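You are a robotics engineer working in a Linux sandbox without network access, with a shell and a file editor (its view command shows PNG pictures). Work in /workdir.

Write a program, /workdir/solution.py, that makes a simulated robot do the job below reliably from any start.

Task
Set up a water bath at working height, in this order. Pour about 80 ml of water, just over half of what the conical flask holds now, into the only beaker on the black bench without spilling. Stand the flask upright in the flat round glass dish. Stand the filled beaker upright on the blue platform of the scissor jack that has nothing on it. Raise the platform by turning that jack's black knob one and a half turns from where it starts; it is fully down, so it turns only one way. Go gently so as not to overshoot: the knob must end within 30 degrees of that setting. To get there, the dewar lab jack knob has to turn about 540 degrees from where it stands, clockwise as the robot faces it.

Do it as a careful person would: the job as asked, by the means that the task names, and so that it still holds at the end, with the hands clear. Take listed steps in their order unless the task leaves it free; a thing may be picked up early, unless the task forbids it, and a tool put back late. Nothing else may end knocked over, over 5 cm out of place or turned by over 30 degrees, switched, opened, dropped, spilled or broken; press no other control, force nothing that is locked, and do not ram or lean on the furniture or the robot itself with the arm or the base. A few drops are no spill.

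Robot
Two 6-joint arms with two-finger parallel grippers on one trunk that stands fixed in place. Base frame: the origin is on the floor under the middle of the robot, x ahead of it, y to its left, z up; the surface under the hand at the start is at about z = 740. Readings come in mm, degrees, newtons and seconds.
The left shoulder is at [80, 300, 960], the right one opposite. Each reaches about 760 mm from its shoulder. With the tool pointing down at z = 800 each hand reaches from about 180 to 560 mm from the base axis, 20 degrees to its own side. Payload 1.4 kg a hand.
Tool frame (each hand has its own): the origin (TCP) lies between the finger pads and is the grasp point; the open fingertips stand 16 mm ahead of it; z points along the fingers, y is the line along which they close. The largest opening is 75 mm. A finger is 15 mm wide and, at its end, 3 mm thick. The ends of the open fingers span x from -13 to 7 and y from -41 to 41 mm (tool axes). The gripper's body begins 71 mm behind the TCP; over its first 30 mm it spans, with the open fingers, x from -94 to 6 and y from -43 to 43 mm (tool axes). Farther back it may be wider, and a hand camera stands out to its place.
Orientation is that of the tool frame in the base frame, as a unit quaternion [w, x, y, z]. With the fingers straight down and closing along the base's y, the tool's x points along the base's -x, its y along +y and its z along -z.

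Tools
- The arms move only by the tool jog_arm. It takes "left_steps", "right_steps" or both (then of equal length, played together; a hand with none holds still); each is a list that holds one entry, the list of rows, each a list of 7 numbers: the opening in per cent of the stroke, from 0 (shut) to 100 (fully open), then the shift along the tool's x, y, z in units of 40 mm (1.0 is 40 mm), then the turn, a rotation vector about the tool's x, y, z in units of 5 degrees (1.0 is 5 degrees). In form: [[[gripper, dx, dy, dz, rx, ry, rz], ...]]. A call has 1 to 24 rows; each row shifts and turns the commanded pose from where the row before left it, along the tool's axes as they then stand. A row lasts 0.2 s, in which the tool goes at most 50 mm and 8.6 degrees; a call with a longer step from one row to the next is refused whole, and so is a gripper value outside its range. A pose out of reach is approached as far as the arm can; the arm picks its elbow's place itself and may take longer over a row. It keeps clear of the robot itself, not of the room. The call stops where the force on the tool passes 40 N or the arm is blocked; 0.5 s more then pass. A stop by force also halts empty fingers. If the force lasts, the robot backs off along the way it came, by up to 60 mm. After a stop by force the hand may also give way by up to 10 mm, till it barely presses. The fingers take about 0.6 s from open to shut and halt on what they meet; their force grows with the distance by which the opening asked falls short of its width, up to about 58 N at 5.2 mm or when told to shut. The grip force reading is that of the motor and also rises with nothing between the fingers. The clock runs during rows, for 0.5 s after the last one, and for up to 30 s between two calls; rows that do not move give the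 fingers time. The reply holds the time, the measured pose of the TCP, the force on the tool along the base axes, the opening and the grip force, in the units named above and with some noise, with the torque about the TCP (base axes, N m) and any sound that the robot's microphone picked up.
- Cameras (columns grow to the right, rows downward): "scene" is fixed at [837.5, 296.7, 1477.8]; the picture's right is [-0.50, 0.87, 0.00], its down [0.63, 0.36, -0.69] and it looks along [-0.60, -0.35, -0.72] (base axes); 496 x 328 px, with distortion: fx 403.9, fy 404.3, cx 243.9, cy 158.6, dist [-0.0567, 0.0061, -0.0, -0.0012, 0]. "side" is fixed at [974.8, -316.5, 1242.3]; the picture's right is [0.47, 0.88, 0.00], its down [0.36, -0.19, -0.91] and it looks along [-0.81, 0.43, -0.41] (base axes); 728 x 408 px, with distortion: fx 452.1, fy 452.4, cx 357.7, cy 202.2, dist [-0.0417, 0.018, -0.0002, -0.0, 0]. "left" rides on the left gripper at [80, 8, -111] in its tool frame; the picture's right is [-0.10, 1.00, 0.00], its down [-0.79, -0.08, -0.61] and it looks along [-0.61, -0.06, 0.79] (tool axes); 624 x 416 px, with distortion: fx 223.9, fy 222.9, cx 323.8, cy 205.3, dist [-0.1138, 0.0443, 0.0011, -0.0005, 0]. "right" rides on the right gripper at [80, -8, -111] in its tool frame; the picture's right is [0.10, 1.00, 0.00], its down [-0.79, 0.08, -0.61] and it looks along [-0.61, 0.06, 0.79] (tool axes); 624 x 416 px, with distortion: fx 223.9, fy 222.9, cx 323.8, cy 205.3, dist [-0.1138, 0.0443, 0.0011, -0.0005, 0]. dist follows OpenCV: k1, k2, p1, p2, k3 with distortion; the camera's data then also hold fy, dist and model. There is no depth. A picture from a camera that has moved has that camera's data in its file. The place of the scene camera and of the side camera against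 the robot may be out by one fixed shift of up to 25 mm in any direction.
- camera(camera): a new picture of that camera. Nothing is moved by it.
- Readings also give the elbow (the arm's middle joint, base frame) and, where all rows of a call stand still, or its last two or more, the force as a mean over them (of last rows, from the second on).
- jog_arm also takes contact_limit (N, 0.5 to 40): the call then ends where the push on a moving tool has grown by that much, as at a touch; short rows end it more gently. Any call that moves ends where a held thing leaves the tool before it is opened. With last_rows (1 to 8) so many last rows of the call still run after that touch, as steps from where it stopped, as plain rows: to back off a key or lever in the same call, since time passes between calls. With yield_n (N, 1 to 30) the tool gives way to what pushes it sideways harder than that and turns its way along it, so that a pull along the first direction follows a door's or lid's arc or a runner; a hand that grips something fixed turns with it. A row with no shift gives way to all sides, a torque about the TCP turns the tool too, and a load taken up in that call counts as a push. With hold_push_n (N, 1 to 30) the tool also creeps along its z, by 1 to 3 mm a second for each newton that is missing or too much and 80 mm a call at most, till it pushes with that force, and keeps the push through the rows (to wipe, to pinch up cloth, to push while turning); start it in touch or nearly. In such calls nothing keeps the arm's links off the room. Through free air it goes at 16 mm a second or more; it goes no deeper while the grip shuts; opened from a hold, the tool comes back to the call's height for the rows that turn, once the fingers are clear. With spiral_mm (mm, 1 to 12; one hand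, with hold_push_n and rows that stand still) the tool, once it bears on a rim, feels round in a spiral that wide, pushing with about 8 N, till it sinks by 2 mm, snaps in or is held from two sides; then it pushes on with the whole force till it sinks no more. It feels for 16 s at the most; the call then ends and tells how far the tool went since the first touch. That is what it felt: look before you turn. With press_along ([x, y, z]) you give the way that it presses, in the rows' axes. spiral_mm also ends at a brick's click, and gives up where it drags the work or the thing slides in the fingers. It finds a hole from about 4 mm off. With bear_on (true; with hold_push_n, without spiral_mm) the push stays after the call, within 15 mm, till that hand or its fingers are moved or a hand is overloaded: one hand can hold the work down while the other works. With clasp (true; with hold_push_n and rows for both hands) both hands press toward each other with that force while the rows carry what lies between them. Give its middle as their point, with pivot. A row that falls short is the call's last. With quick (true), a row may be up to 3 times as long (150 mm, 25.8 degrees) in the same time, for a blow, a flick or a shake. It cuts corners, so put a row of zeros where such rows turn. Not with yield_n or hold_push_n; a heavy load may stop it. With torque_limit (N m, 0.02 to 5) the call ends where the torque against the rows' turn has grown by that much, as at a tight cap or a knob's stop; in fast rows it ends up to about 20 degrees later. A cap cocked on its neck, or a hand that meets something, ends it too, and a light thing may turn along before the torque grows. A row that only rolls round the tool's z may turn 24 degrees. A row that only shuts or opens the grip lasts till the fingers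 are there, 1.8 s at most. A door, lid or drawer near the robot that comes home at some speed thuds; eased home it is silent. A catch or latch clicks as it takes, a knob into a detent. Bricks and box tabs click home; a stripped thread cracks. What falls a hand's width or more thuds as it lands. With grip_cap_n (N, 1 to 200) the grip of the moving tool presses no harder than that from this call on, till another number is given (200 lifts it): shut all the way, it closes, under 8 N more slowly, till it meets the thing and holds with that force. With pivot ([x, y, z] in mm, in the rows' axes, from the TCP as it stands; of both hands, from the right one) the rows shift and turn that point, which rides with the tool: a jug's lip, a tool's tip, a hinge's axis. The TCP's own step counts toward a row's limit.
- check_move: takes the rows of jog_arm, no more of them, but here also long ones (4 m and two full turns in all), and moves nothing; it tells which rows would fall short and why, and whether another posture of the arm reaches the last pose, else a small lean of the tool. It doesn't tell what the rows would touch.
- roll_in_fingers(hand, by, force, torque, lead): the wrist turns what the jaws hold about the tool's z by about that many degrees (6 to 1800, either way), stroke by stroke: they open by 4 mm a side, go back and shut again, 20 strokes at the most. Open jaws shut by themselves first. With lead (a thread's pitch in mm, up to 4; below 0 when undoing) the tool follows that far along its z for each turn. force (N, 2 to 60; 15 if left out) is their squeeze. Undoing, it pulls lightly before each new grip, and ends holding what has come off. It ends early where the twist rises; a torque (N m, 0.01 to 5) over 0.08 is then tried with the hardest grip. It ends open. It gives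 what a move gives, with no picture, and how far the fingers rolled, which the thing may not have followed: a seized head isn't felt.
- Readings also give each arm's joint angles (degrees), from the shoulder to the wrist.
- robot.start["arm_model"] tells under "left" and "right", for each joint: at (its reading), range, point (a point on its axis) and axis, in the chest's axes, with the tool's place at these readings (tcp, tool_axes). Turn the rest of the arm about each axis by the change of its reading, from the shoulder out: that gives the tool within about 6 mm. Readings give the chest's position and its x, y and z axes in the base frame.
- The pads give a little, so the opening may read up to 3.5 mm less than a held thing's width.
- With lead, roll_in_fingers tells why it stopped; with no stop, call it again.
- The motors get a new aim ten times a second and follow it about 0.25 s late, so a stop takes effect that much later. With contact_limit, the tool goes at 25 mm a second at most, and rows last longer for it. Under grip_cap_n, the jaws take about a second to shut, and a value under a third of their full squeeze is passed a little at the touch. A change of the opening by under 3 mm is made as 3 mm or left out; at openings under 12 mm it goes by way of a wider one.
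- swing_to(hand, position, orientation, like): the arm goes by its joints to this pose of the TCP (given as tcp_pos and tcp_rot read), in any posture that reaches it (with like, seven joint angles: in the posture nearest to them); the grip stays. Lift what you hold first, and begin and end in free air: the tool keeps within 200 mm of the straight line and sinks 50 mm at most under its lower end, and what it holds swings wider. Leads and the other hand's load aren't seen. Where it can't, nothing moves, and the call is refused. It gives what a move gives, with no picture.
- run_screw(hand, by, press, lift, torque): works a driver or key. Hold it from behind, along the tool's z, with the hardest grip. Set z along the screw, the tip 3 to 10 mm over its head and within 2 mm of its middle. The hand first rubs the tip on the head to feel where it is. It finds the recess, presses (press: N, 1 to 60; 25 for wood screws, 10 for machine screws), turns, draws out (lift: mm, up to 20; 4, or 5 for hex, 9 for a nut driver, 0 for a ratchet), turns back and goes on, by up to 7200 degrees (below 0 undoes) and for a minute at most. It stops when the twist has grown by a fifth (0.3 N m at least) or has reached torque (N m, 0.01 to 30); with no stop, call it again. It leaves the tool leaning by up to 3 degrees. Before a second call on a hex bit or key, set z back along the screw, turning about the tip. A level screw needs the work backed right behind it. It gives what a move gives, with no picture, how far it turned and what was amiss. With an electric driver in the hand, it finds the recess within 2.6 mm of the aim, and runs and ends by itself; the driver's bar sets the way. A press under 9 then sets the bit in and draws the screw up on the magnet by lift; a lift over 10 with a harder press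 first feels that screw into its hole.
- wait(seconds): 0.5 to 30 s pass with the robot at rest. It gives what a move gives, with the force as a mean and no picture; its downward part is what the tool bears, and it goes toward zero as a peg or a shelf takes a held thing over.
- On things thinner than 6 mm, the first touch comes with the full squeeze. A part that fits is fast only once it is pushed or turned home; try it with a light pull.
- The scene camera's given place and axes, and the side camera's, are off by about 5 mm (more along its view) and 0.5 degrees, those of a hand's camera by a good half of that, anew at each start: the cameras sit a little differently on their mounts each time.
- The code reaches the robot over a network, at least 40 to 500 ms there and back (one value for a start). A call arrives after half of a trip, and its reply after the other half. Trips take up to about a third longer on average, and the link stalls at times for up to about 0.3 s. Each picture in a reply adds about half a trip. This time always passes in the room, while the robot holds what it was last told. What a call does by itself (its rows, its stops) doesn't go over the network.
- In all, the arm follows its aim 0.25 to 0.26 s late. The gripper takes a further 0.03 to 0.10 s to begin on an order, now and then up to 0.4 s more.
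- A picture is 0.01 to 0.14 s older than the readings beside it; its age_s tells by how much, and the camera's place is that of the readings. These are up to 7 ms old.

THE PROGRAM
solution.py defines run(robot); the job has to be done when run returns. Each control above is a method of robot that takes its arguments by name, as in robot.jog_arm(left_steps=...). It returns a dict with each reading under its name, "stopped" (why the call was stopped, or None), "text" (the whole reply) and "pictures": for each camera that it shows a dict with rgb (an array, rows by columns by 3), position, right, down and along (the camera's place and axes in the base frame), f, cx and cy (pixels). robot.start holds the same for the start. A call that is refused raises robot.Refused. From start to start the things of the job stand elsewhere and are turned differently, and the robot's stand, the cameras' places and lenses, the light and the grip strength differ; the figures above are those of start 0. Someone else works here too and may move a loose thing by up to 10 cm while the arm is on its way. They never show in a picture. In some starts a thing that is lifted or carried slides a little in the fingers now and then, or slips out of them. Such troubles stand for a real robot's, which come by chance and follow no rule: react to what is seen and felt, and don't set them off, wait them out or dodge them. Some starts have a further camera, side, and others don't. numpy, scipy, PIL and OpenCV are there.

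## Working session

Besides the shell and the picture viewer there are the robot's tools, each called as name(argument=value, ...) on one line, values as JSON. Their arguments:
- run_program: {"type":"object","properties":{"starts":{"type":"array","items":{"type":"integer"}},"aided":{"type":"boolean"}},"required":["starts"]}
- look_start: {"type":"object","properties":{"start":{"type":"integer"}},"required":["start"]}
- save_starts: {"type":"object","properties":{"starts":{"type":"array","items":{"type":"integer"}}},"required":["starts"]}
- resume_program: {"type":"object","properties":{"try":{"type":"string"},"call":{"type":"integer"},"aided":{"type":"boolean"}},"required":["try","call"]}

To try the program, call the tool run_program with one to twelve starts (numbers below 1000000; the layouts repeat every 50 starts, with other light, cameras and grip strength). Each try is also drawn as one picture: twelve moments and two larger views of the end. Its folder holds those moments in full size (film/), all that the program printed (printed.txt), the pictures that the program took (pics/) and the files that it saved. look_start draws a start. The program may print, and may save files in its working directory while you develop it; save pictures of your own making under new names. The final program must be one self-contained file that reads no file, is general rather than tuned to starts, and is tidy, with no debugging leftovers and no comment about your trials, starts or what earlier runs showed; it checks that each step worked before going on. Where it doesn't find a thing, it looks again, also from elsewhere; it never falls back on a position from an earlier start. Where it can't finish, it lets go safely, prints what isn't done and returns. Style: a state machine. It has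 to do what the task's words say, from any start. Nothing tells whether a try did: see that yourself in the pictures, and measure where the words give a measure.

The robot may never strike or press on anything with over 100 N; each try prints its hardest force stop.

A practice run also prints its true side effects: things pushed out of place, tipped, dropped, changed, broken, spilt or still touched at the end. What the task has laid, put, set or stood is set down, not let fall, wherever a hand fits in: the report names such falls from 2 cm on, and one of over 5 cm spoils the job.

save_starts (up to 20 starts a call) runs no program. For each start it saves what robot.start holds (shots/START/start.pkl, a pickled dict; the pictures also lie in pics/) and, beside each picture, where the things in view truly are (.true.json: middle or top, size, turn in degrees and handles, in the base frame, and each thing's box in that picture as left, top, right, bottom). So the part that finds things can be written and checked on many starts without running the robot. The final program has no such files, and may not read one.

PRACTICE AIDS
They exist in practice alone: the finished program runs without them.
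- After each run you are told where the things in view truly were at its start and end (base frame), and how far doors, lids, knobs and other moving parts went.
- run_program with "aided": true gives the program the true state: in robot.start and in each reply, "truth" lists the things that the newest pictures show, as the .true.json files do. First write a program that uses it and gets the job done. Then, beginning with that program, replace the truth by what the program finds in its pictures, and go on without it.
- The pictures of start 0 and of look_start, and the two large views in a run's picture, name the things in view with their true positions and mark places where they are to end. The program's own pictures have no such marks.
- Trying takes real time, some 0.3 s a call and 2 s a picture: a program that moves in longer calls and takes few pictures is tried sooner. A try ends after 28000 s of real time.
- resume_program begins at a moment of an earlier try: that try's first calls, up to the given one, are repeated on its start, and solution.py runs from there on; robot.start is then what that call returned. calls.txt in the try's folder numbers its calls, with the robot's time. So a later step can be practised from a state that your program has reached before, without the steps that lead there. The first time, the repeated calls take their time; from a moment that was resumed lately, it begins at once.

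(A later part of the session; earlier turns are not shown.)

```bash
cd /workdir && cat src/p8_hands.py src/p7_rig.py
```

```text
# ---------------------------------------------------------------- handling the glassware

GRIP_HEIGHT, GRIP_WIDTH = {FLASK: 116.0, BEAKER: 50.0}, {FLASK: 33.0, BEAKER: 69.0}
AZIMUTHS = sorted(range(-110, 111, 10), key=abs)
SIGHT_DIP = 32.0  # with flatter fingers the camera does not show the foot of a held thing
ON_RIM, IN_DISH = 13.5, 10.0  # the flask's foot is as wide as the dish, and sinks into it only this little
TO_THE_BEAD = 26.0  # a flask that slides through the fingers is caught by its bead


def nominal_grasp(thing, dip):
    """The thing's pose in the tool's axes, with the fingers `dip` degrees below level; its own x is where they head."""
    return invert((GRIP_HEIGHT[thing] * UP, tool_axes(0, dip)))


def dip_of(grasp):
    return -np.arcsin(grasp[1][2, 2]) / DEG


def holding(place, az, grasp, axes=np.eye(3)):
    """The tool's pose when what it holds is at a place, upright unless `axes` lean, and the fingers head to `az`."""
    return compose((place, axes @ rot_z(az)), invert(grasp))


def backed_off(pose, distance):
    return moved(pose, -distance * pose[1][:, 2])


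def sighting(grip, grasp, distance=75.0):
    """A pose short of a grip, with the fingers dipped so far that the camera shows the whole thing."""
    p, R = backed_off(grip, distance)
    return p, R @ rot_y(max(10.0, 43 - dip_of(grasp)))


def apart(a, b):
    return np.linalg.norm((a - b)[:2])


class Hands(Rig):
    """Takes things and stands them down."""

    def plan_grip(self, hand, thing, place, grasp):
        """From which azimuth the hand can take the thing at a place, or leave it there: (azimuth, margin)."""
        bearing = azimuth(place - arm_root(hand))
        there = [other for other, known in self.places.items() if other is thing or apart(known, place) < 25]

        def poses_of(az):
            pose = holding(place, az, grasp)
            return pose, backed_off(pose, 75), moved(pose, 30 * UP), sighting(pose, grasp), sighting(pose, grasp, 48)

        return self.best(hand, [bearing + a for a in AZIMUTHS], poses_of, self.room(hand, there, PARKED), plenty=20)

    def plan_transfer(self, thing, goals, hands, dips):
        """The first hand, dip and goal with room to take the thing from its place to there, else the roomiest."""
        best = (None, 2.0)
        for hand, dip in itertools.product(hands, dips):
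            grasp = nominal_grasp(thing, dip)
            at_start = self.plan_grip(hand, thing, self.places[thing], grasp)[1]
            for goal in goals if at_start > best[1] else ():
                margin = min(at_start, self.plan_grip(hand, thing, goal, grasp)[1])
                if margin >= 12:
                    return hand, dip, goal
                if margin > best[1]:
                    best = ((hand, dip, goal), margin)
        if best[0] is None:
            raise Trouble("there is no room to move the %s" % thing.name)
        return best[0]

    def spare_places(self, hand, thing, grasp, near, needed):
        """Free places on the bench where the hand can leave the thing with this margin, the nearest first."""
        spots = self.jack.to_base(plan_grid((-50, 0), 300, 20, BENCH).reshape(-1, 3))
        gaps = self.room(hand, [thing], PARKED).gaps(np.c_[spots + 20 * UP, np.full(len(spots), thing.radius)], False)
        spots = spots[(gaps > 22) & (self.jack.to_own(spots)[:, 0] > BENCH_EDGE + 50)]
        return (spot for spot in sorted(spots, key=lambda spot: apart(spot, near))
                if self.plan_grip(hand, thing, spot, grasp)[1] > needed)

    def close_in(self, hand, thing, grasp):
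        """Brings the open fingers round a thing, looking as it goes. Returns the azimuth to which they head."""
        arm = self.arms[hand]
        for _ in range(5):
            known, axes = self.places[thing], self.axes_of(thing)
            az, margin = self.plan_grip(hand, thing, known, grasp)
            if margin < 2:
                raise Trouble("the %s cannot be gripped where it stands" % thing.name)
            self.go(hand, sighting(holding(known, az, grasp, axes), grasp))
            place = self.spot(thing, arm.look())
            hidden = place is None
            place = self.places[thing] = self.locate(thing, hand) if hidden else place
            if np.linalg.norm(place - known) > 7:
                continue
            if hidden:
                self.go(hand, sighting(holding(place, az, grasp, axes), grasp))
            arm.move(sighting(holding(place, az, grasp, axes), grasp, 48), 10)
            nearer, match = (place, 1.0) if hidden else thing.refine([arm.look()], place, axes)
            if match > 0.6 * thing.threshold and apart(nearer, place) < 4:
                self.places[thing] = (place + nearer) / 2
                grip = holding(self.places[thing], az, grasp, axes)
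                arm.move(backed_off(grip, 35), 8)
                arm.settle(tolerance=2, tries=2)
                arm.move(grip, 7)
                arm.settle(tolerance=2, tries=2)
                return az
            arm.move(sighting(holding(place, az, grasp, axes), grasp), 10)
        raise Trouble("the %s does not stay in place" % thing.name)

    def take(self, hand, thing, dip, mass):
        """Grips a thing and lifts it clear."""
        arm, grasp = self.arms[hand], nominal_grasp(thing, dip)
        arm.grip(75)
        az = self.close_in(hand, thing, grasp)
        arm.grip(0, rows=2)
        if abs(arm.width - GRIP_WIDTH[thing]) > 5:
            raise Trouble("the fingers missed the %s" % thing.name)
        arm.thing, arm.taken_from, arm.held_width = thing, self.places.pop(thing), arm.width
        place, axes = compose(invert(arm.pose), (arm.taken_from, self.axes_of(thing) @ rot_z(az)))
        arm.grasp = (place * [1, 0, 1], rot_y(turn_of(axes @ grasp[1].T)[1]) @ grasp[1])
        self.leans.pop(thing, None)
        arm.target = arm.joints(arm.pose)
        arm.bear(mass)
        arm.move(holding(arm.taken_from + 28 * UP, az, arm.grasp), 8)
        self.check_grip(hand)

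    def follow_load(self, hand):
        """Looks how the held thing lies in the fingers now. Returns the picture, and whether it has slid down."""
        arm = self.arms[hand]
        view = arm.look()
        if arm.width < arm.held_width - 7:
            raise Trouble("the %s has slipped out" % arm.thing.name)
        whole = dip_of(arm.grasp) > SIGHT_DIP
        shape, pivots = HELD_FLASK if arm.thing is FLASK else arm.thing, range(-12, 13, 2) if whole else (-3, 0, 3)
        kept, lower = (fit_in_hand(shape, view, arm.pose, arm.grasp, pivots, slides, (-1, 0, 1), 1.2)
                       for slides in (np.arange(-6, 8, 1.5), np.arange(-36, -11, 1.5)))
        slid = lower[0] > kept[0] + 0.07
        if arm.thing is FLASK and arm.width > arm.held_width + 1.2:
            slid, arm.grasp = True, (arm.grasp[0] - TO_THE_BEAD * arm.grasp[1][:, 2], arm.grasp[1])
        elif slid:
            arm.grasp = lower[1]
        elif whole and arm.thing is FLASK:
            arm.grasp = fit_in_hand(FLASK, view, arm.pose, arm.grasp, np.arange(-16, 16.1, 0.5), [0], np.arange(-3, 3.1, 0.5), 0.8)[1]
        elif whole and abs(dip_of(kept[1]) - dip_of(arm.grasp)) > 5:
            arm.grasp = kept[1]
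        arm.held_width = arm.width
        return view, slid

    def check_grip(self, hand):
        """Makes sure that the thing is still held as it was taken. Returns the picture."""
        view, slid = self.follow_load(hand)
        if slid:
            raise Trouble("the %s has slid in the fingers" % self.arms[hand].thing.name)
        return view

    def bring(self, hand, place, height):
        """Carries the held thing to hang upright over a place. Returns the azimuth to which the fingers head."""
        arm = self.arms[hand]
        az, margin = self.plan_grip(hand, arm.thing, place, arm.grasp)
        if margin < 0:
            raise Trouble("the %s cannot be set down there" % arm.thing.name)
        self.carry(hand, holding(place + height * UP, az, arm.grasp))
        return az

    def touch_down(self, hand, place, az):
        """Lowers the held thing toward a place in small steps. Returns the height at which it stops following, or None."""
        arm = self.arms[hand]
        arm.move(holding(place + 6 * UP, az, arm.grasp), 3)
        for _ in range(8):
            before = arm.load_pose[0][2]
            arm.lead(between(arm.aim, moved(arm.aim, -3 * UP), 1.6, 1))
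            if before - arm.load_pose[0][2] < 1.2 and arm.pose[0][2] > arm.aim[0][2] + 2:
                return arm.load_pose[0][2]
        return None

    def lower(self, hand, place):
        """Lowers the held thing upright onto a place. Returns whether it came all the way down."""
        arm = self.arms[hand]
        foot, axes = arm.load_pose
        if apart(foot, place) < 15 and foot[2] < place[2] + 12:
            az = azimuth(axes[:, 0])
        else:
            az = self.bring(hand, place, 28)
            self.follow_load(hand)
            arm.move(holding(place + 18 * UP, az, arm.grasp), 6)
            arm.settle(tolerance=2.5, tries=3)
        self.touch_down(hand, place, az)
        return arm.load_pose[0][2] < place[2] + 11

    def stand(self, hand, place):
        """Sets the held thing down at a place; if something is in the way there, at a spare place on the bench."""
        arm = self.arms[hand]
        if not self.lower(hand, place) and place[2] == BENCH:
            arm.move(moved(arm.aim, 35 * UP), 8)
            spare = (spot for spot in self.spare_places(hand, arm.thing, arm.grasp, place, 9) if apart(spot, place) > 110)
            place = next(spare, place)
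            self.lower(hand, place)
        self.let_go(hand, place)

    def put_back(self, hand, suits=lambda place: True):
        """Stands the held thing on the bench: where it came from, or else on the nearest spare place that suits."""
        arm = self.arms[hand]
        places = itertools.chain([arm.taken_from] if arm.taken_from[2] == BENCH else [],
                                 self.spare_places(hand, arm.thing, arm.grasp, arm.taken_from, 6))
        self.stand(hand, next(filter(suits, places), arm.taken_from))

    def let_go(self, hand, place):
        """Hands the weight over to the support, opens the fingers and draws them away."""
        arm = self.arms[hand]
        arm.relax()
        self.places[arm.thing], arm.thing = place, None
        arm.grip(75, rows=2)
        arm.move(backed_off(arm.aim, 75), 8)

    def free_hand(self, hand):
        """After trouble: stands down what the hand still holds, or else opens it and draws it back."""
        arm = self.arms[hand]
        arm.rest(2)
        if arm.thing is not None and arm.width > arm.held_width - 7:
            arm.regain_step()
            return self.put_back(hand)
        if arm.thing is not None:
            self.places[arm.thing], arm.thing = self.landing(arm.load_pose[0]), None
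            arm.bear(0.0)
        if arm.opening < 100 or self.room(hand).clearance(arm, arm.q, arm.width) < 5:
            arm.grip(34 if self.at_the_knob(hand) else 75, rows=2)
            arm.move(backed_off(arm.aim, 60), 8)
        arm.regain_step()

    def landing(self, point):
        """Where a thing comes to stand that leaves the fingers at this point."""
        if (abs(self.jack.to_own(point)[:2]) < PLATE_HALF + 15).all():
            return at_height(point, PLATE_TOP)
        return at_height(point, BENCH + IN_DISH * (DISH in self.places and apart(point, self.places[DISH]) < 20))

    def at_the_knob(self, hand):
        return np.linalg.norm(self.jack.to_own(self.arms[hand].pose[0]) - [KNOB_X, 0, KNOB_Z]) < 66


# ---------------------------------------------------------------- both arms in the room

PARKED = np.array([-8.0, 0, 85, 60, 90, 0])
SURVEY_VIEWS = (((-70, 230, -30, 58, 330), (-70, 230, 25, 55, 330)),
                ((-130, 330, 0, 62, 280), (20, 220, 0, 55, 280), (-170, 120, 0, 60, 280)))
OTHER = {"left": "right", "right": "left"}
JACK_VIEWS = ((0, 52, 320), (-45, 58, 290), (35, 50, 335), (-20, 65, 300), (15, 45, 360))


class Rig:
    """The two arms, what is known of the bench, and the moves and looks that the steps are made of."""

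    def __init__(self, robot):
        self.robot = robot
        self.calibration = Calibration()
        self.arms = {hand: Arm(robot, hand, self.calibration) for hand in SIDE}
        self.places, self.leans = {}, {}
        self.rough_jack, self.ceiling = None, 925.0

    @property
    def jack(self):
        return self.calibration.jack or self.rough_jack

    def axes_of(self, thing):
        return turn(self.leans.get(thing, np.zeros(3)))

    def room(self, hand, without=(), other=None):
        """What this hand must keep clear of; `other` stands in for the other arm's joint angles."""
        neighbour = self.arms[OTHER[hand]]
        posts = [(place, radius, place[2] + top) for thing, place in self.places.items() if thing not in without
                 for radius, top in thing.posts]
        if other is None or neighbour.thing is not None:
            other = neighbour.q
        balls = arm_balls(neighbour, other, neighbour.width)
        if neighbour.thing is not None:
            balls = np.vstack([balls, balls_at(neighbour.thing.balls(), neighbour.load_pose)])
        return Room(self.jack, posts, balls, self.ceiling)

    def go(self, hand, pose):
        """Takes an empty hand to a pose by a free way; the other arm makes room if it must."""
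        arm = self.arms[hand]
        q = arm.joints(pose)
        if self.room(hand).arm_gaps(arm_balls(arm, q)).min() < 15:
            self.park(OTHER[hand])
        path = find_route(arm, q, self.room(hand))
        if path is None and self.park(OTHER[hand]):
            path = find_route(arm, q, self.room(hand))
        if path is None:
            raise Trouble("the %s arm has no free way" % hand)
        arm.sag = np.zeros(6)
        if arm.follow_joints(path):
            raise Trouble("the %s arm was stopped on its way" % hand)

    def park(self, hand):
        """Draws an empty arm back out of the way. Returns whether it moved."""
        arm = self.arms[hand]
        if arm.thing is not None or abs(arm.target - PARKED).max() < 1:
            return False
        path = find_route(arm, PARKED, self.room(hand))
        if path is None:
            return False
        arm.sag = np.zeros(6)
        arm.follow_joints(path)
        arm.regain_step()
        return True

    def viewpoint(self, hand, point, az, elevation, distance, above=22.0, room=None):
        """The free pose nearest to the wanted one from which the hand's camera sees a point, or None."""
        room = room or self.room(hand, other=PARKED)
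        options = sorted(itertools.product((0, -10, 10, -20, 20, -35, 35, -50, 50), (0, -6, 6, -13, 13, 20),
                                           (0, -20, 20, -40, 40), (0, 40)),
                         key=lambda o: abs(o[0]) + 2 * abs(o[1]) + abs(o[2]) / 4 + o[3] / 2)
        for more_az, more_elevation, roll, more_distance in options:
            pose = look_pose(hand, point, az + more_az, elevation + more_elevation, distance + more_distance, above, roll)
            q = self.calibration.joints_for(hand, pose)
            eye = pose[0] + pose[1] @ CAMERA_PLACE[hand]
            if joint_margin(q) > 5 and room.clearance(self.arms[hand], q) > 15 and not room.robot_hides(eye, point):
                return pose
        return None

    def look_at(self, hand, point, swing, elevation, distance, spread=0.3):
        """A picture of a point, taken `swing` degrees off the line from the shoulder, inward if positive."""
        az = azimuth(point - arm_root(hand)) + swing * SIDE[hand]
        pose = self.viewpoint(hand, point, az, elevation, distance)
        if pose is None:
            return None
        self.go(hand, pose)
        return self.arms[hand].look(spread)

    def find_jack(self):
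        """Finds the jack and calibrates both arms against it."""
        for arm in self.arms.values():
            arm.grip(75)
            arm.move(moved(arm.aim, max(0.0, 960 - arm.aim[0][2]) * UP))
        first = [View(name, picture) for name, picture in self.robot.start["pictures"].items()]
        for view in first:
            if view.name in SIDE:
                view.hide_hand(75)
        self.rough_jack = find_platform(first, (540, 0), 300)[0]
        self.calibration.jack = None
        if not any(self.sight_jack(hand) for hand in ("right", "left")):
            raise Trouble("the empty scissor jack was not found")
        for hand in ("right", "left"):
            self.calibrate(hand)

    def sight_jack(self, hand):
        """Looks for the platform with one hand, and tells by its sides' lengths which way the jack faces."""
        for spot in (self.rough_jack.origin, (540, 0), (540, -200), (540, 200)):
            view = self.look_at(hand, at_height(spot, PLATE_TOP), 0, 52, 320)
            jack, share = find_platform([view], spot, 260) if view else (None, 0)
            if share > 0.6:
                break
        else:
            return False
        self.rough_jack = jack
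        views = [view] + [self.look_at(hand, at_height(jack.origin, PLATE_TOP), *way) for way in JACK_VIEWS[1:3]]
        trials = []
        for yaw in (jack.yaw - 90, jack.yaw, jack.yaw + 90):
            if abs(yaw) < 70:
                trial = Calibration(Jack(*jack.origin[:2], yaw))
                for view in filter(None, views):
                    trial.add(copy.deepcopy(view), 1.3 if len(trial.views) < 2 else 0.5)
                trials.append(trial)
        best = max(trials, key=Calibration.merit)
        if len(best.views) >= 2:
            vars(self.calibration).update(vars(best))
        return self.calibration.jack is not None

    def calibrate(self, hand):
        for way in JACK_VIEWS:
            count = sum(view.name == hand for view in self.calibration.views)
            if count >= 3:
                return
            self.look_at(hand, at_height(self.jack.origin, PLATE_TOP), *way, spread=1.3 if count < 2 else 0.5)
        if sum(view.name == hand for view in self.calibration.views) < 2:
            raise Trouble("the %s camera could not be aligned with the jack" % hand)

    def free_places(self, thing, centre, half, cell, unsure=()):
        """Places on the bench round `centre` where the thing could be standing."""
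        places = plan_grid(centre, half, cell, BENCH).reshape(-1, 3)
        room = Room(self.jack, [(place, other.radius, BENCH + 50) for other, place in self.places.items()
                                if other not in (thing, *unsure) and place[2] < BENCH + 20])
        gap = room.gaps(np.c_[places + 6 * UP, np.zeros(len(places))], bench=False)
        own = self.jack.to_own(places)
        return places[(gap > thing.radius - 12) & (own[:, 0] > BENCH_EDGE) & (own[:, 0] < 190) & (abs(own[:, 1]) < 520)]

    def spot(self, thing, view):
        """Where one picture shows the thing near its last known place, or None."""
        known = self.places[thing]
        places = self.free_places(thing, known, 125, 3.0) if known[2] == BENCH else plan_grid(known, 60, 3.0, known[2])
        place, match = thing.search([view], places.reshape(-1, 3), self.axes_of(thing))
        return place if match > thing.threshold else None

    def survey(self, things):
        """Searches the work area for these things from more and more viewpoints, in the end on the platform too."""
        missing, views = list(things), {hand: [] for hand in SIDE}
        self.ceiling = 890.0
        for ways in SURVEY_VIEWS:
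            for hand in SIDE:
                for ahead, aside, *way in ways:
                    views[hand].append(self.look_at(hand, self.jack.to_base([ahead, aside * SIDE[hand], BENCH]), *way))
                self.park(hand)
            for thing in list(missing):
                areas = [(hand, self.free_places(thing, self.jack.to_base([-30, 250 * side, 0]), 300, 4.0, missing))
                         for hand, side in SIDE.items()]
                if ways is SURVEY_VIEWS[-1]:
                    areas += [(hand, self.jack.to_base(plan_grid((0, 0), 100, 4.0, PLATE_TOP).reshape(-1, 3))) for hand in SIDE]
                place, match = max((thing.search(list(filter(None, views[hand])), places) for hand, places in areas),
                                   key=lambda found: found[1])
                if match > thing.threshold:
                    self.places[thing] = place
                    self.leans.pop(thing, None)
                    missing.remove(thing)
            if not missing:
                self.ceiling = None
                return
        raise Trouble("not found: the " + ", the ".join(thing.name for thing in missing))

    def locate(self, thing, hand):
        """Looks at a thing from close by until two looks in a row agree on where it stands."""
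        last = self.places.get(thing)
        for attempt, swing in enumerate((0, -30, 25, 0, -30, 25)):
            if attempt == 3 or thing not in self.places:
                self.survey([thing])
            view = self.look_at(hand, self.places[thing] + 0.3 * thing.height * UP, swing, 52, 260)
            place = view and self.spot(thing, view)
            if place is not None:
                self.places[thing] = place
                if last is not None and np.linalg.norm(place - last) < 7:
                    return place
                last = place
        raise Trouble("the %s could not be located" % thing.name)

    def margin(self, hand, poses, room, opening=75.0, load=None, enough=-90.0):
        """The least of joint margin (degrees) and clearance (mm) over these poses; stops early below `enough`."""
        least = np.inf
        for pose in poses:
            q = self.calibration.joints_for(hand, pose)
            least = min(least, joint_margin(q))
            if least > enough:
                least = min(least, room.clearance(self.arms[hand], q, opening, load))
            if least <= enough:
                break
        return least

    def best(self, hand, options, poses_of, room, opening=75.0, load=None, plenty=25.0):
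        """The first of the options with plenty of margin, else the one with the most: (option, margin)."""
        best = (None, -20.0)
        for option in options:
            margin = self.margin(hand, poses_of(option), room, opening, load, best[1])
            if margin > best[1]:
                best = (option, margin)
            if margin >= plenty:
                break
        return best

    def carry(self, hand, goal):
        """Takes the held thing to a tool pose in free air: up as far as needed, round the shoulder, and down."""
        arm, root = self.arms[hand], arm_root(hand)
        start = arm.aim

        def route(height, inward):
            ends = [(at_height(p, max(p[2], height)), R) for p, R in (start, goal)]
            bearings, radii = zip(*((azimuth(p - root), np.hypot(*(p - root)[:2])) for p, _ in ends))
            turning = [rot_z(-bearing) @ R for bearing, (_, R) in zip(bearings, ends)]
            swing, twist = wrap(bearings[1] - bearings[0]), turn_of(turning[1] @ turning[0].T)
            across = [(at_height(root + (np.interp(t, (0, 1), radii) - inward * np.sin(np.pi * t)) * heading(bearings[0] + swing * t),
                                 np.interp(t, (0, 1), (ends[0][0][2], ends[1][0][2]))),
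                       rot_z(bearings[0] + swing * t) @ turn(twist * t) @ turning[0]) for t in np.linspace(0, 1, 13)]
            return [start, *across, goal]

        def poses_of(option):
            stations = route(*option)
            return [pose for a, b in zip(stations, stations[1:]) for pose in between(a, b, 25, 8)]

        lowest = max(start[0][2], goal[0][2])
        options = [(lowest + up, inward) for up in (0, 30, 60, 100, 140) for inward in (0, 50, -50, 100, -100)]
        for enough in (6.0, 0.0):
            room = self.room(hand)
            wanted = min(15.0, self.margin(hand, (start, goal), room, arm.width, arm.load_balls) - 1)
            option, margin = self.best(hand, options, poses_of, room, arm.width, arm.load_balls, wanted)
            if margin >= min(wanted, enough) and margin > -12:
                return arm.lead(smooth(route(*option), 14, 3))
            self.park(OTHER[hand])
        raise Trouble("there is no free way for the %s" % arm.thing.name)
```

```bash
cd /workdir && cat src/p5_arm.py src/p6_plan.py src/p3_glass.py; cat dev/e8.py dev/q2.py dev/f3.py
```

```text
# ---------------------------------------------------------------- moving an arm

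class Trouble(Exception):
    """A step did not work."""


class Arm:
    """Moves one hand to true poses, allowing for the calibration and for the lag and sag of its soft joints."""

    LAG = np.array([0.18, 0.6, 0.42, 0.27, 0.29, 0.3])
    STIFFNESS = np.array([80.0, 80, 80, 10, 10, 10])

    def __init__(self, robot, hand, calibration):
        self.robot, self.hand, self.calibration = robot, hand, calibration
        self.opening = 100.0
        self.sag, self.direction = np.zeros(6), np.zeros(6)
        self.thing, self.grasp, self.taken_from, self.mass, self.held_width = None, None, None, 0.0, 0.0
        self.read(robot.start)
        self.command, self.target, self.in_step = self.reading, self.q, True

    def read(self, reply):
        w, x, y, z = reply[self.hand + "_tcp_rot"]
        self.reading = (np.array(reply[self.hand + "_tcp_pos"], float), Rotation.from_quat([x, y, z, w]).as_matrix())
        self.q = np.delete(np.array(reply[self.hand + "_joint angles"], float), 2)
        self.width = float(reply[self.hand + "_grip_width"])
        self.force = np.array(reply.get(self.hand + "_mean force", reply[self.hand + "_contact_force"]), float)
        self.reply = reply

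    @property
    def pose(self):
        """Where the tool truly is."""
        p0, R0 = forward(self.hand, self.q)
        p, R = self.calibration.true_pose(self.hand, self.q)
        return p + R @ R0.T @ (self.reading[0] - p0), R @ R0.T @ self.reading[1]

    @property
    def load_pose(self):
        """Where the held thing truly is."""
        return compose(self.pose, self.grasp)

    @property
    def load_balls(self):
        return None if self.thing is None else balls_at(self.thing.balls(), self.grasp)

    @property
    def aim(self):
        """The true pose that the tool was last sent to."""
        return self.calibration.true_pose(self.hand, self.target)

    def joints(self, pose):
        q = self.calibration.joints_for(self.hand, pose)
        if joint_margin(q) < -6:
            raise Trouble("a pose is out of the %s arm's reach" % self.hand)
        return np.clip(q, JOINT_LOW + 1, JOINT_HIGH - 1)

    def droop(self, q):
        """Degrees by which the load pulls each joint off its command."""
        if not self.mass:
            return np.zeros(6)
        centre = (self.grasp[0] + 45 * self.grasp[1][:, 2], np.eye(3))
        heights = np.array([compose(forward(self.hand, q + d), centre)[0][2] for d in np.vstack([np.zeros(6), np.eye(6)])])
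        return -9.81e-3 * self.mass * (heights[1:] - heights[0]) / DEG ** 2 / self.STIFFNESS

    def _command_for(self, q):
        moving = abs(q - self.target) > 0.04
        self.direction = np.where(moving, np.sign(q - self.target), self.direction)
        self.target = q
        command = q + self.sag + self.LAG * self.direction - self.droop(q)
        return forward(self.hand, np.clip(command, JOINT_LOW + 0.3, JOINT_HIGH - 0.3))

    def _send(self, commands, **options):
        """Plays commanded poses as rows. Returns why the robot stopped, or None."""
        rows, last = [], self.command
        for command in commands:
            for p, R in between(last, command, 48, 8.4):
                rows.append([self.opening, *(last[1].T @ (p - last[0]) / 40), *(turn_of(last[1].T @ R) / 5)])
                last = (p, R)
        self.command = last
        for k in range(0, len(rows), 24):
            steps = [[[float(x) for x in row] for row in rows[k:k + 24]]]
            self.read(self.robot.jog_arm(**{self.hand + "_steps": steps}, **options))
            stop = self.reply["stopped"] or ("out of reach" if "hand out of reach" in self.reply["text"] else None)
            if stop:
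                self.command, self.target, self.direction = self.reading, self.q, np.zeros(6)
                self.in_step = False
                return stop
        return None

    def regain_step(self):
        """After a stop the robot's commanded pose is known only roughly; an absolute move makes it exact again."""
        if self.in_step:
            return
        x, y, z, w = Rotation.from_matrix(self.command[1]).as_quat()
        try:
            self.read(self.robot.swing_to(hand=self.hand, position=self.command[0].tolist(), orientation=[w, x, y, z],
                                          like=np.insert(self.q, 2, 0).tolist()))
            self.in_step = not self.reply["stopped"]
        except self.robot.Refused:
            pass

    def lead(self, poses):
        """One row for each true pose."""
        stop = self.follow_joints([self.joints(pose) for pose in poses])
        if stop:
            raise Trouble("the %s arm was stopped: %s" % (self.hand, stop))

    def follow_joints(self, path, **options):
        return self._send([self._command_for(q) for q in path], **options)

    def move(self, pose, step=20.0, angle=5.0):
        """Straight line to a true pose."""
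        self.lead(smooth([self.aim, pose], step, angle))

    def rest(self, rows=2, **options):
        return self._send([self.command] * rows, **options)

    def bear(self, mass):
        """Takes up a weight (kg), or hands it over to what the thing stands on, without moving the tool."""
        commands, sag = [], self.sag
        for share, self.mass in zip(np.linspace(1, 0, 6), np.linspace(self.mass, mass, 6)):
            self.sag, self.direction = sag * share, self.direction * share
            commands.append(self._command_for(self.target))
        return self._send(commands[1:])

    def relax(self):
        """Stops pressing and bearing: commands the pose that the tool has."""
        self.sag, self.direction, self.mass = np.zeros(6), np.zeros(6), 0.0
        self.target = self.joints(self.pose)
        return self._send(between(self.command, self._command_for(self.target), 3, 1))

    def grip(self, width, rows=1, **options):
        self.opening = float(np.clip(width / 0.75, 0, 100))
        return self.rest(rows, **options)

    def settle(self, pose=None, tolerance=1.0, tries=5):
        """Works the joints through their friction until the tool is at the pose. Returns the error left, in mm."""
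        pose = self.aim if pose is None else pose
        goal = self.joints(pose)
        for attempt in range(tries + 1):
            p, R = self.pose
            error = np.linalg.norm(p - pose[0]) + 1.0 * np.linalg.norm(turn_of(R.T @ pose[1]))
            if error < tolerance or attempt == tries:
                return error
            miss = goal - self.joints(self.pose)
            wanted = abs(miss) > 0.06
            self.sag = self.sag + wanted * (miss - (goal - self.target))
            self.direction = np.where(wanted, np.sign(miss), self.direction)
            self.target = np.where(wanted, goal, self.target)
            self._send([self._command_for(self.target)] * 2)

    def glance(self):
        """A picture from the hand's camera, placed by the calibration as it stands."""
        view = View(self.hand, self.robot.camera(camera=self.hand)["pictures"][self.hand])
        view.joints = self.q
        view.hide_hand(self.width)
        self.calibration.place(view)
        return view

    def look(self, spread=0.3):
        """A picture taken at rest; where it shows the jack, it also improves the calibration."""
        self.rest(2)
        view = self.glance()
        self.calibration.add(view, spread)
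        return view


# ---------------------------------------------------------------- what the arms must keep clear of

SHOULDER_PLATE = ((-100, -450, 795), (168, 450, 853))
BENCH_EDGE = -238.0
FAR_FROM_TIPS = np.r_[3:5, 8:28]  # among the balls that cover an arm


def look_pose(hand, point, az, elevation, distance, above=22.0, roll=0.0):
    """Tool pose whose camera looks toward `az` and down at a point that lies `above` degrees up the picture."""
    sight = rot_z(az) @ rot_y(90 + elevation)
    R = sight @ rot_z(90 + roll) @ rot_x(-above) @ CAMERA_AXES[hand].T
    return point - distance * sight[:, 2] - R @ CAMERA_PLACE[hand], R


def arm_balls(arm, q, opening=75.0):
    """Balls (x, y, z, radius) that cover the arm at these joint readings; the first ten are the fingers."""
    points, R = arm.calibration.true_chain(arm.hand, q)
    g = opening / 2
    tool = np.array([(x, s * (g + y), z, r) for s in (1, -1) for x, y, z, r in (
        (-3, 2, 8, 9), (-10, 7, -20, 15), (-15, 13, -55, 20), (-50, 13, -60, 17), (-82, 13, -64, 12))]
        + [(x, y, -84, 24) for x in (-22, -66) for y in (-24, 24)]
        + [(-44, 0, z, 35) for z in (-115, -145, -175)]
        + [(88, 0, -121, 24), (50, 0, -125, 11), (20, 0, -125, 11)], float)
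    upward = unit(points[3] - points[2])
    outward = np.cross(upward, rot_z(-SIDE[arm.hand] * q[0])[:, 1])
    links = [(*(points[3] + 55 * outward), 42), (*points[2], 45), (*points[1], 50)]
    links += [(*(points[1] + (points[2] - points[1]) * t), 38) for t in (0.25, 0.5, 0.75)]
    links += [(*(points[0] + (points[1] - points[0]) * t), 40) for t in (0.4, 0.7)]
    return np.vstack([balls_at(tool, (points[-1], R)), links])


def box_gap(points, low, high):
    d = np.maximum(np.asarray(low) - points, points - np.asarray(high))
    return np.linalg.norm(np.maximum(d, 0), axis=1) + np.minimum(d.max(1), 0)


def post_gap(points, place, radius, top):
    d = np.c_[np.linalg.norm(points[:, :2] - place[:2], axis=1) - radius, points[:, 2] - top]
    return np.linalg.norm(np.maximum(d, 0), axis=1) + np.minimum(d.max(1), 0)


class Room:
    """Free space: above the bench, off the robot, the jack, the glassware and the clutter round the work area."""

    def __init__(self, jack, posts=(), other_arm=None, ceiling_of_unknown=None):
        self.jack, self.posts, self.other_arm, self.unknown = jack, list(posts), other_arm, ceiling_of_unknown

    @staticmethod
    def robot_hides(eye, point):
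        line = np.linspace(0, 1, 15)[:, None]
        return (box_gap(eye + (point - eye) * line, *SHOULDER_PLATE) < 42 * line[:, 0]).any()

    def gaps(self, balls, bench=True):
        p, own = balls[:, :3], self.jack.to_own(balls[:, :3])
        gaps = [p[:, 2] - BENCH * bench,
                box_gap(p, *SHOULDER_PLATE),
                post_gap(p, np.array([-40.0, 0]), 40, 2000),
                box_gap(own, (*-PLATE_HALF, 0), (*PLATE_HALF, PLATE_TOP)),
                box_gap(own, (-128, -28, 0), (0, 28, PLATE_TOP)),
                box_gap(own, (120, 120, 0), (900, 900, 905)), box_gap(own, (25, 325, 0), (900, 900, 840)),
                box_gap(own, (115, -900, 0), (900, -280, 935)), box_gap(own, (0, -900, 0), (900, -325, 785)),
                box_gap(own, (-120, -900, 0), (900, -570, 960))]
        gaps += [post_gap(p, *post) for post in self.posts]
        if self.unknown is not None:
            gaps.append(box_gap(own, (-250, -900, 0), (900, 900, self.unknown)))
        gaps = np.min(gaps, axis=0) - balls[:, 3]
        return gaps if self.other_arm is None else np.minimum(gaps, self.arm_gaps(balls))

    def arm_gaps(self, balls):
        apart = np.linalg.norm(balls[:, None, :3] - self.other_arm[None, :, :3], axis=2) - self.other_arm[:, 3]
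        return apart.min(1) - balls[:, 3] - 15

    def clearance(self, arm, q, opening=75.0, load=None):
        """Least gap, in mm, between the room and the arm with the balls that it carries (tool axes)."""
        balls = arm_balls(arm, q, opening)
        carried = balls[:0] if load is None else balls_at(load, arm.calibration.true_pose(arm.hand, q))
        outer = np.vstack([balls[:22], carried])
        return min(self.gaps(np.vstack([balls, carried])).min(),
                   (post_gap(outer[:, :3], arm_root(arm.hand), 55, 1010) - outer[:, 3]).min())


def joint_line(hand, a, b, step=30.0, angle=7.0):
    """Joint angles from a (left out) to b, in steps that move the tool by about `step` mm and `angle` degrees."""
    poses = [forward(hand, a + (b - a) * t) for t in np.linspace(0, 1, 5)]
    need = max(max(np.linalg.norm(v[0] - u[0]) / step, np.linalg.norm(turn_of(u[1].T @ v[1])) / angle)
               for u, v in zip(poses, poses[1:]))
    n = max(1, int(np.ceil(4 * need)))
    return [a + (b - a) * k / n for k in range(1, n + 1)]


def find_route(arm, goal, room, wanted=15.0):
    """A path of joint angles for the empty hand: direct, or by way of raised postures. None if all are blocked."""
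    hand, start = arm.hand, arm.target

    def raised(q, up, back=0.0):
        p, R = forward(hand, q)
        for share in (1.0, 0.7, 0.4):
            for lean in (0, 10, 20, 35):
                higher = inverse(hand, (p + share * (up * UP - back * R[:, 2]),
                                        turn(-lean * rot_z(-SIDE[hand] * q[0])[:, 1]) @ R))
                if joint_margin(higher) > 0:
                    return higher
        return q

    at_start, at_goal = (room.clearance(arm, q, arm.width) - 2 for q in (start, goal))
    tucked = np.array([(start[0] + goal[0]) / 2, 0, 80, 60, 90, (start[5] + goal[5]) / 2])
    ways = [[]] + [via for way in ((45, 30), (60, 0), (110, 60), (130, 0), (220, 0)) for via in (
        [raised(start, *way)], [raised(goal, *way)], [raised(start, *way), raised(goal, *way)])]
    ways += [[raised(start, *way), *middle, raised(goal, *way)] for way in ((110, 60), (130, 0))
             for middle in ([tucked], [np.r_[start[0], tucked[1:]], np.r_[goal[0], tucked[1:]]])]
    best = (None, -6.0)
    for via in ways:
        stations = [start, *via, goal]
        path = [q for a, b in zip(stations, stations[1:]) for q in joint_line(hand, a, b)]
        gone = np.cumsum([np.linalg.norm(forward(hand, a)[0] - forward(hand, b)[0]) for a, b in zip([start] + path, path)])
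        needed = np.minimum(wanted, np.minimum(at_start + gone / 8, max(at_goal, 0) + (gone[-1] - gone) / 8))
        spare = min(room.clearance(arm, q, arm.width) - gap for q, gap in zip(path, needed))
        if spare > best[1]:
            best = (path, spare)
        if spare >= 0:
            break
    return best[0]


# ---------------------------------------------------------------- glassware

class Glass:
    """A round glass thing.

    `foot` is the ring (radius, height) whose near half stands out bright against the bench, `rings` are seen all
    round, `walls` are the straight runs (r0, z0, r1, z1) of its outline, and `posts` (radius, top) enclose it.
    """

    def __init__(self, name, foot, rings, walls, posts, threshold):
        self.name, self.foot, self.walls, self.posts, self.threshold = name, foot, walls, posts, threshold
        self.radius, self.height = max(posts)[0], posts[-1][1]
        self.arcs = np.array([(*foot, a) for a in np.linspace(-75, 75, 24)]
                             + [(r, z, a) for r, z in rings for a in np.linspace(0, 360, int(0.8 * r), endpoint=False)]).T
        self.wall = np.array([(r0 + (r1 - r0) * t, z0 + (z1 - z0) * t, (r1 - r0) / (z1 - z0), side)
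                              for r0, z0, r1, z1 in walls for t in np.linspace(0, 1, int((z1 - z0) / 7))
                              for side in (1, -1)]).reshape(-1, 4).T

    def outline(self, eyes):
        """Points and directions of its visible lines, foot first, in its own axes, for each of these eye points."""
        facing = np.arctan2(eyes[:, 1:2], eyes[:, :1])
        r, z, a = self.arcs
        a = facing + a * DEG
        arcs = np.stack([r * np.cos(a), r * np.sin(a), z + 0 * a, -np.sin(a), np.cos(a), 0 * a], -1)
        r, z, slope, side = self.wall
        a = facing + side * np.arccos(np.clip((r + slope * (eyes[:, 2:] - z)) / np.hypot(eyes[:, :1], eyes[:, 1:2]), -1, 1))
        walls = np.stack([r * np.cos(a), r * np.sin(a), z + 0 * a, slope * np.cos(a), slope * np.sin(a), 1 + 0 * a], -1)
        lines = np.concatenate([arcs, walls], 1)
        return lines[..., :3], lines[..., 3:]

    def balls(self):
        """Balls (x, y, z, radius) that cover it, in its own axes."""
        return np.array([(*((r - 12) * heading(a) + z * UP), 12) for (r, top), z in zip(self.posts, (12, 42, 78, 132))
                         for a in range(0, 360, 45)])

    def match(self, views, places, blur, axes=np.eye(3)):
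        """How well the pictures show the thing with its foot at each of these places: about 0 (not at all) to 1."""
        total, count = np.zeros(len(places)), np.zeros(len(places))
        for view in views:
            points, tangents = self.outline((view.p - places) @ axes)
            points = points @ axes.T + places[:, None]
            uv = view.project(points)
            along = view.project(points + tangents @ axes.T) - uv
            along = np.exp(1j * np.arctan2(along[..., 1], along[..., 0]))
            lines, steps = view.grain(blur)
            fit = (sample(lines, uv) / along ** 2).real
            fit[:, :24] += (1j * sample(steps, uv[:, :24]) / along[:, :24]).real
            shown = view.shows(uv)
            total += (fit * shown).sum(1)
            count += shown.sum(1)
        return total / np.maximum(count, 0.75 * points.shape[1] * np.sqrt(len(views)))

    def refine(self, views, place, axes=np.eye(3)):
        for half, cell in ((4.0, 1.0), (1.0, 0.25)):
            places = plan_grid(place, half, cell, place[2]).reshape(-1, 3)
            score = self.match(views, places, 0.8, axes)
            place = places[score.argmax()]
        return place, float(score.max())

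    def search(self, views, places, axes=np.eye(3)):
        """The best of these places for the thing, refined: (place, match)."""
        score = np.concatenate([self.match(views, part, 1.6, axes) for part in np.array_split(places, len(places) // 2000 + 1)])
        found = []
        for _ in range(3):
            peak = places[score.argmax()]
            found.append(self.refine(views, peak, axes))
            score[np.linalg.norm(places - peak, axis=1) < 9] = -1
        return max(found, key=lambda f: f[1])

    def fit_lean(self, views, place):
        """How the thing stands near a place: (match, its foot, its lean as a rotation vector)."""
        best = (0.0, place, np.zeros(3))
        for half, cell, steepest, step, blur in ((15.0, 3.0, 15, 3, 1.6), (3.0, 1.0, 2, 1, 0.8)):
            places, fits = plan_grid(best[1], half, cell, place[2]).reshape(-1, 3), []
            for lean in plan_grid(best[2], steepest, step, 0).reshape(-1, 3):
                score = self.match(views, places, blur, turn(lean))
                fits.append((float(score.max()), places[score.argmax()], lean))
            best = max(fits, key=lambda fit: fit[0])
        return best


FLASK = Glass("flask", (41.3, 4.3), ((17, 145),), ((41.2, 6, 20.5, 86), (15.7, 106, 16.2, 139)),
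              ((42, 30), (35, 60), (28, 100), (19, 146)), 0.8)
BEAKER = Glass("beaker", (33.8, 3.8), ((34.6, 95.8),), ((33.9, 8, 34.1, 90),), ((35, 30), (35, 60), (38, 96)), 0.62)
DISH = Glass("dish", (43.2, 3), ((43, 2.5), (43.2, 15)), (), ((45, 15),), 0.56)
HELD_FLASK = Glass("flask", FLASK.foot, ((17.3, 144.5), (17.3, 145.5), (17.3, 146.5)), FLASK.walls, FLASK.posts, 0.8)


def fit_in_hand(thing, view, tool, grasp, pivots, slides, asides, blur):
    """The best match for a held thing, among these turns about the pads and shifts up its axis and aside: (match, grasp)."""
    shifted = grasp[0] + np.array([slide * grasp[1][:, 2] + (0, aside, 0) for slide in slides for aside in asides])
    fits = []
    for pivot in pivots:
        places, axes = shifted @ rot_y(pivot).T, rot_y(pivot) @ grasp[1]
        score = thing.match([view], tool[0] + places @ tool[1].T, blur, tool[1] @ axes)
        fits.append((float(score.max()), (places[score.argmax()], axes)))
    return max(fits, key=lambda fit: fit[0])


class LevelGauge:
    """Reads the beaker's content from the far edge of the water's surface, against a picture of it empty.

    Below that edge the far wall looks lighter than it did; drops above it show only as thin streaks.
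    """

    HEIGHTS = np.arange(-3, 62, 0.25)
    INNER_RADIUS = 33.3

    def __init__(self, views, place, dry):
        self.place, self.floor = place, 2.75
        self.empty = np.mean([self.wall(view) for view in views], axis=0)
        if dry:
            fading = -np.median(ndimage.gaussian_filter1d(self.empty, 4, axis=0, order=1), axis=1)
            self.floor = self.HEIGHTS[np.where((self.HEIGHTS > 0) & (self.HEIGHTS < 6), fading, -np.inf).argmax()]
        else:
            self.empty[:] = np.median(self.empty[self.HEIGHTS > 42], axis=0)

    def wall(self, view):
        """The far wall's brightness by height and direction."""
        around = np.array([heading(azimuth(self.place - view.p) + a) for a in np.linspace(-55, 55, 45)])
        uv = view.project(self.place + self.INNER_RADIUS * around + self.HEIGHTS[:, None, None] * UP)
        return sample(view.rgb.astype(np.float32).mean(2) + 2, uv)

    def millilitres(self, view):
        wall = self.wall(view)
        exposure = np.percentile((wall / self.empty)[self.HEIGHTS > 42], 40)
        lighter = ndimage.gaussian_filter1d(np.percentile(wall / exposure - self.empty, 40, axis=1), 2)
        above = self.HEIGHTS > self.floor + 1.5
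        plateau = lighter[above & (self.HEIGHTS < 42)].max()
        if plateau < 0.13 * np.median(self.empty):
            return 0.0
        wet = np.minimum(lighter / plateau, 0.8) - 0.4
        height = self.HEIGHTS[above][np.cumsum(wet[above]).argmax()]
        return np.pi * self.INNER_RADIUS ** 2 * (height - self.floor) / 1000
def run(robot):
    job=JOB[0]=Job(Spy(robot))
    try:
        job.prepare();h=job.pourer;arm=job.arms[h];job.locate(DISH,h)
        def T():
            return np.array(tv('conical flask','centre')),np.array(tv('petri dish','centre')),tv('conical flask','tilt')
        for e in ((0,0),(0,7),(-7,0),(6,-6),(-5,-8)):
            job.take(h,FLASK,55,.26)
            d=job.aim_at_dish(h);d0=T()[1];az=job.plan_grip(h,FLASK,d+IN_DISH*UP,arm.grasp)[0];t0=LAST[0]['time_s']
            job.seat_flask(h,d+rot_z(az)@[*e,0])
            arm.glance();f,d1,tilt=T()
            print(e,'t',t0,'flask-dish',((f-d1)@rot_z(az)).round(),'tilt',tilt,'dish moved',((d1-d0)@rot_z(az))[:2].round(),flush=True)
            try: job.check_flask()
            except Trouble as x: print(x)
    except Exception as e: print(repr(e))
    finally: finish(job)
exec(open('/workdir/dev/load.py').read())
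D=logs(sys.argv[1]);t0,t1=map(float,sys.argv[2:4]);d0=None
for r in D['q']:
    if t0<=r['t']<=t1 and ('seat_flask' in r['tag']) and 'carry' not in r['tag']:
        T={t['name']:t for t in r['truth']};f,d=T['conical flask'],T['petri dish']
        if r['grasp'] is not None: p,R=compose(r['pose'],r['grasp']);a,_=compose(r['aim'],r['grasp']);az=azimuth(R[:,0])
        if d0 is None or r['t']-tl>15: d0=np.array(d['centre']);p0=p.copy();az0=az;print()
        tl=r['t'];Z=rot_z(az0);ft=np.array(f['centre'])-72.4*R[:,2]
        print('%.0f %-10s'%(r['t'],r['tag'].split('/')[-1]),'n%2d'%r['n'],'enc',((p-at_height(p0,BENCH))@Z).round(1),'lag',((p-a)@Z).round(1),'tilt %.0f/%d'%(np.arccos(R[2,2])/DEG,f['tilt']),'foot-dish',((ft-at_height(d['centre'],BENCH))@Z).round(),'dish',((d['centre']-d0)@Z)[:2].round(),d['tilt'],'Fz %.0f'%r['force'][2])
exec(open('/workdir/dev/load.py').read())
for run in sys.argv[1:]:
    D=logs(run);L=[l for l in D['views'] if l['tag'].endswith('check_flask')];ims=[]
    for a,b in zip(L[::2],L[1::2]):
        V=[a['v'],b['v']];T=tru_at(D,b);m,p,le=FLASK.fit_lean(V,at_height(T['dish']+(T['flask']-T['dish'])*.7,750))
        d,md=DISH.search(V,plan_grid(p,60,3.,BENCH).reshape(-1,3));ds=[DISH.search([v],plan_grid(p,60,3.,BENCH).reshape(-1,3)) for v in V]
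        print(run,'%.0f'%a['t'],'true f-d',(T['flask']-T['dish']).round(),'fit m %.2f'%m,'lean',le[:2],'f-d',(p-d)[:2].round(),'%.2f'%md,'dish err',(d-T['dish'])[:2].round(),[((p-x)[:2].round().tolist(),round(y,2)) for x,y in ds])
        for v in V:
            u=v.project(T['dish']+20*UP).astype(int);im=cv2.copyMakeBorder(bgr(v,.6),80,80,80,80,0);ims.append(cv2.resize(im[u[1]+10:u[1]+150,u[0]+10:u[0]+150][::-1,::-1],None,fx=1.8,fy=1.8,interpolation=cv2.INTER_CUBIC))
    if len(ims)==10: cv2.imwrite('v/s.png',np.vstack([np.hstack(ims[i::2]) for i in (0,1)]))
```

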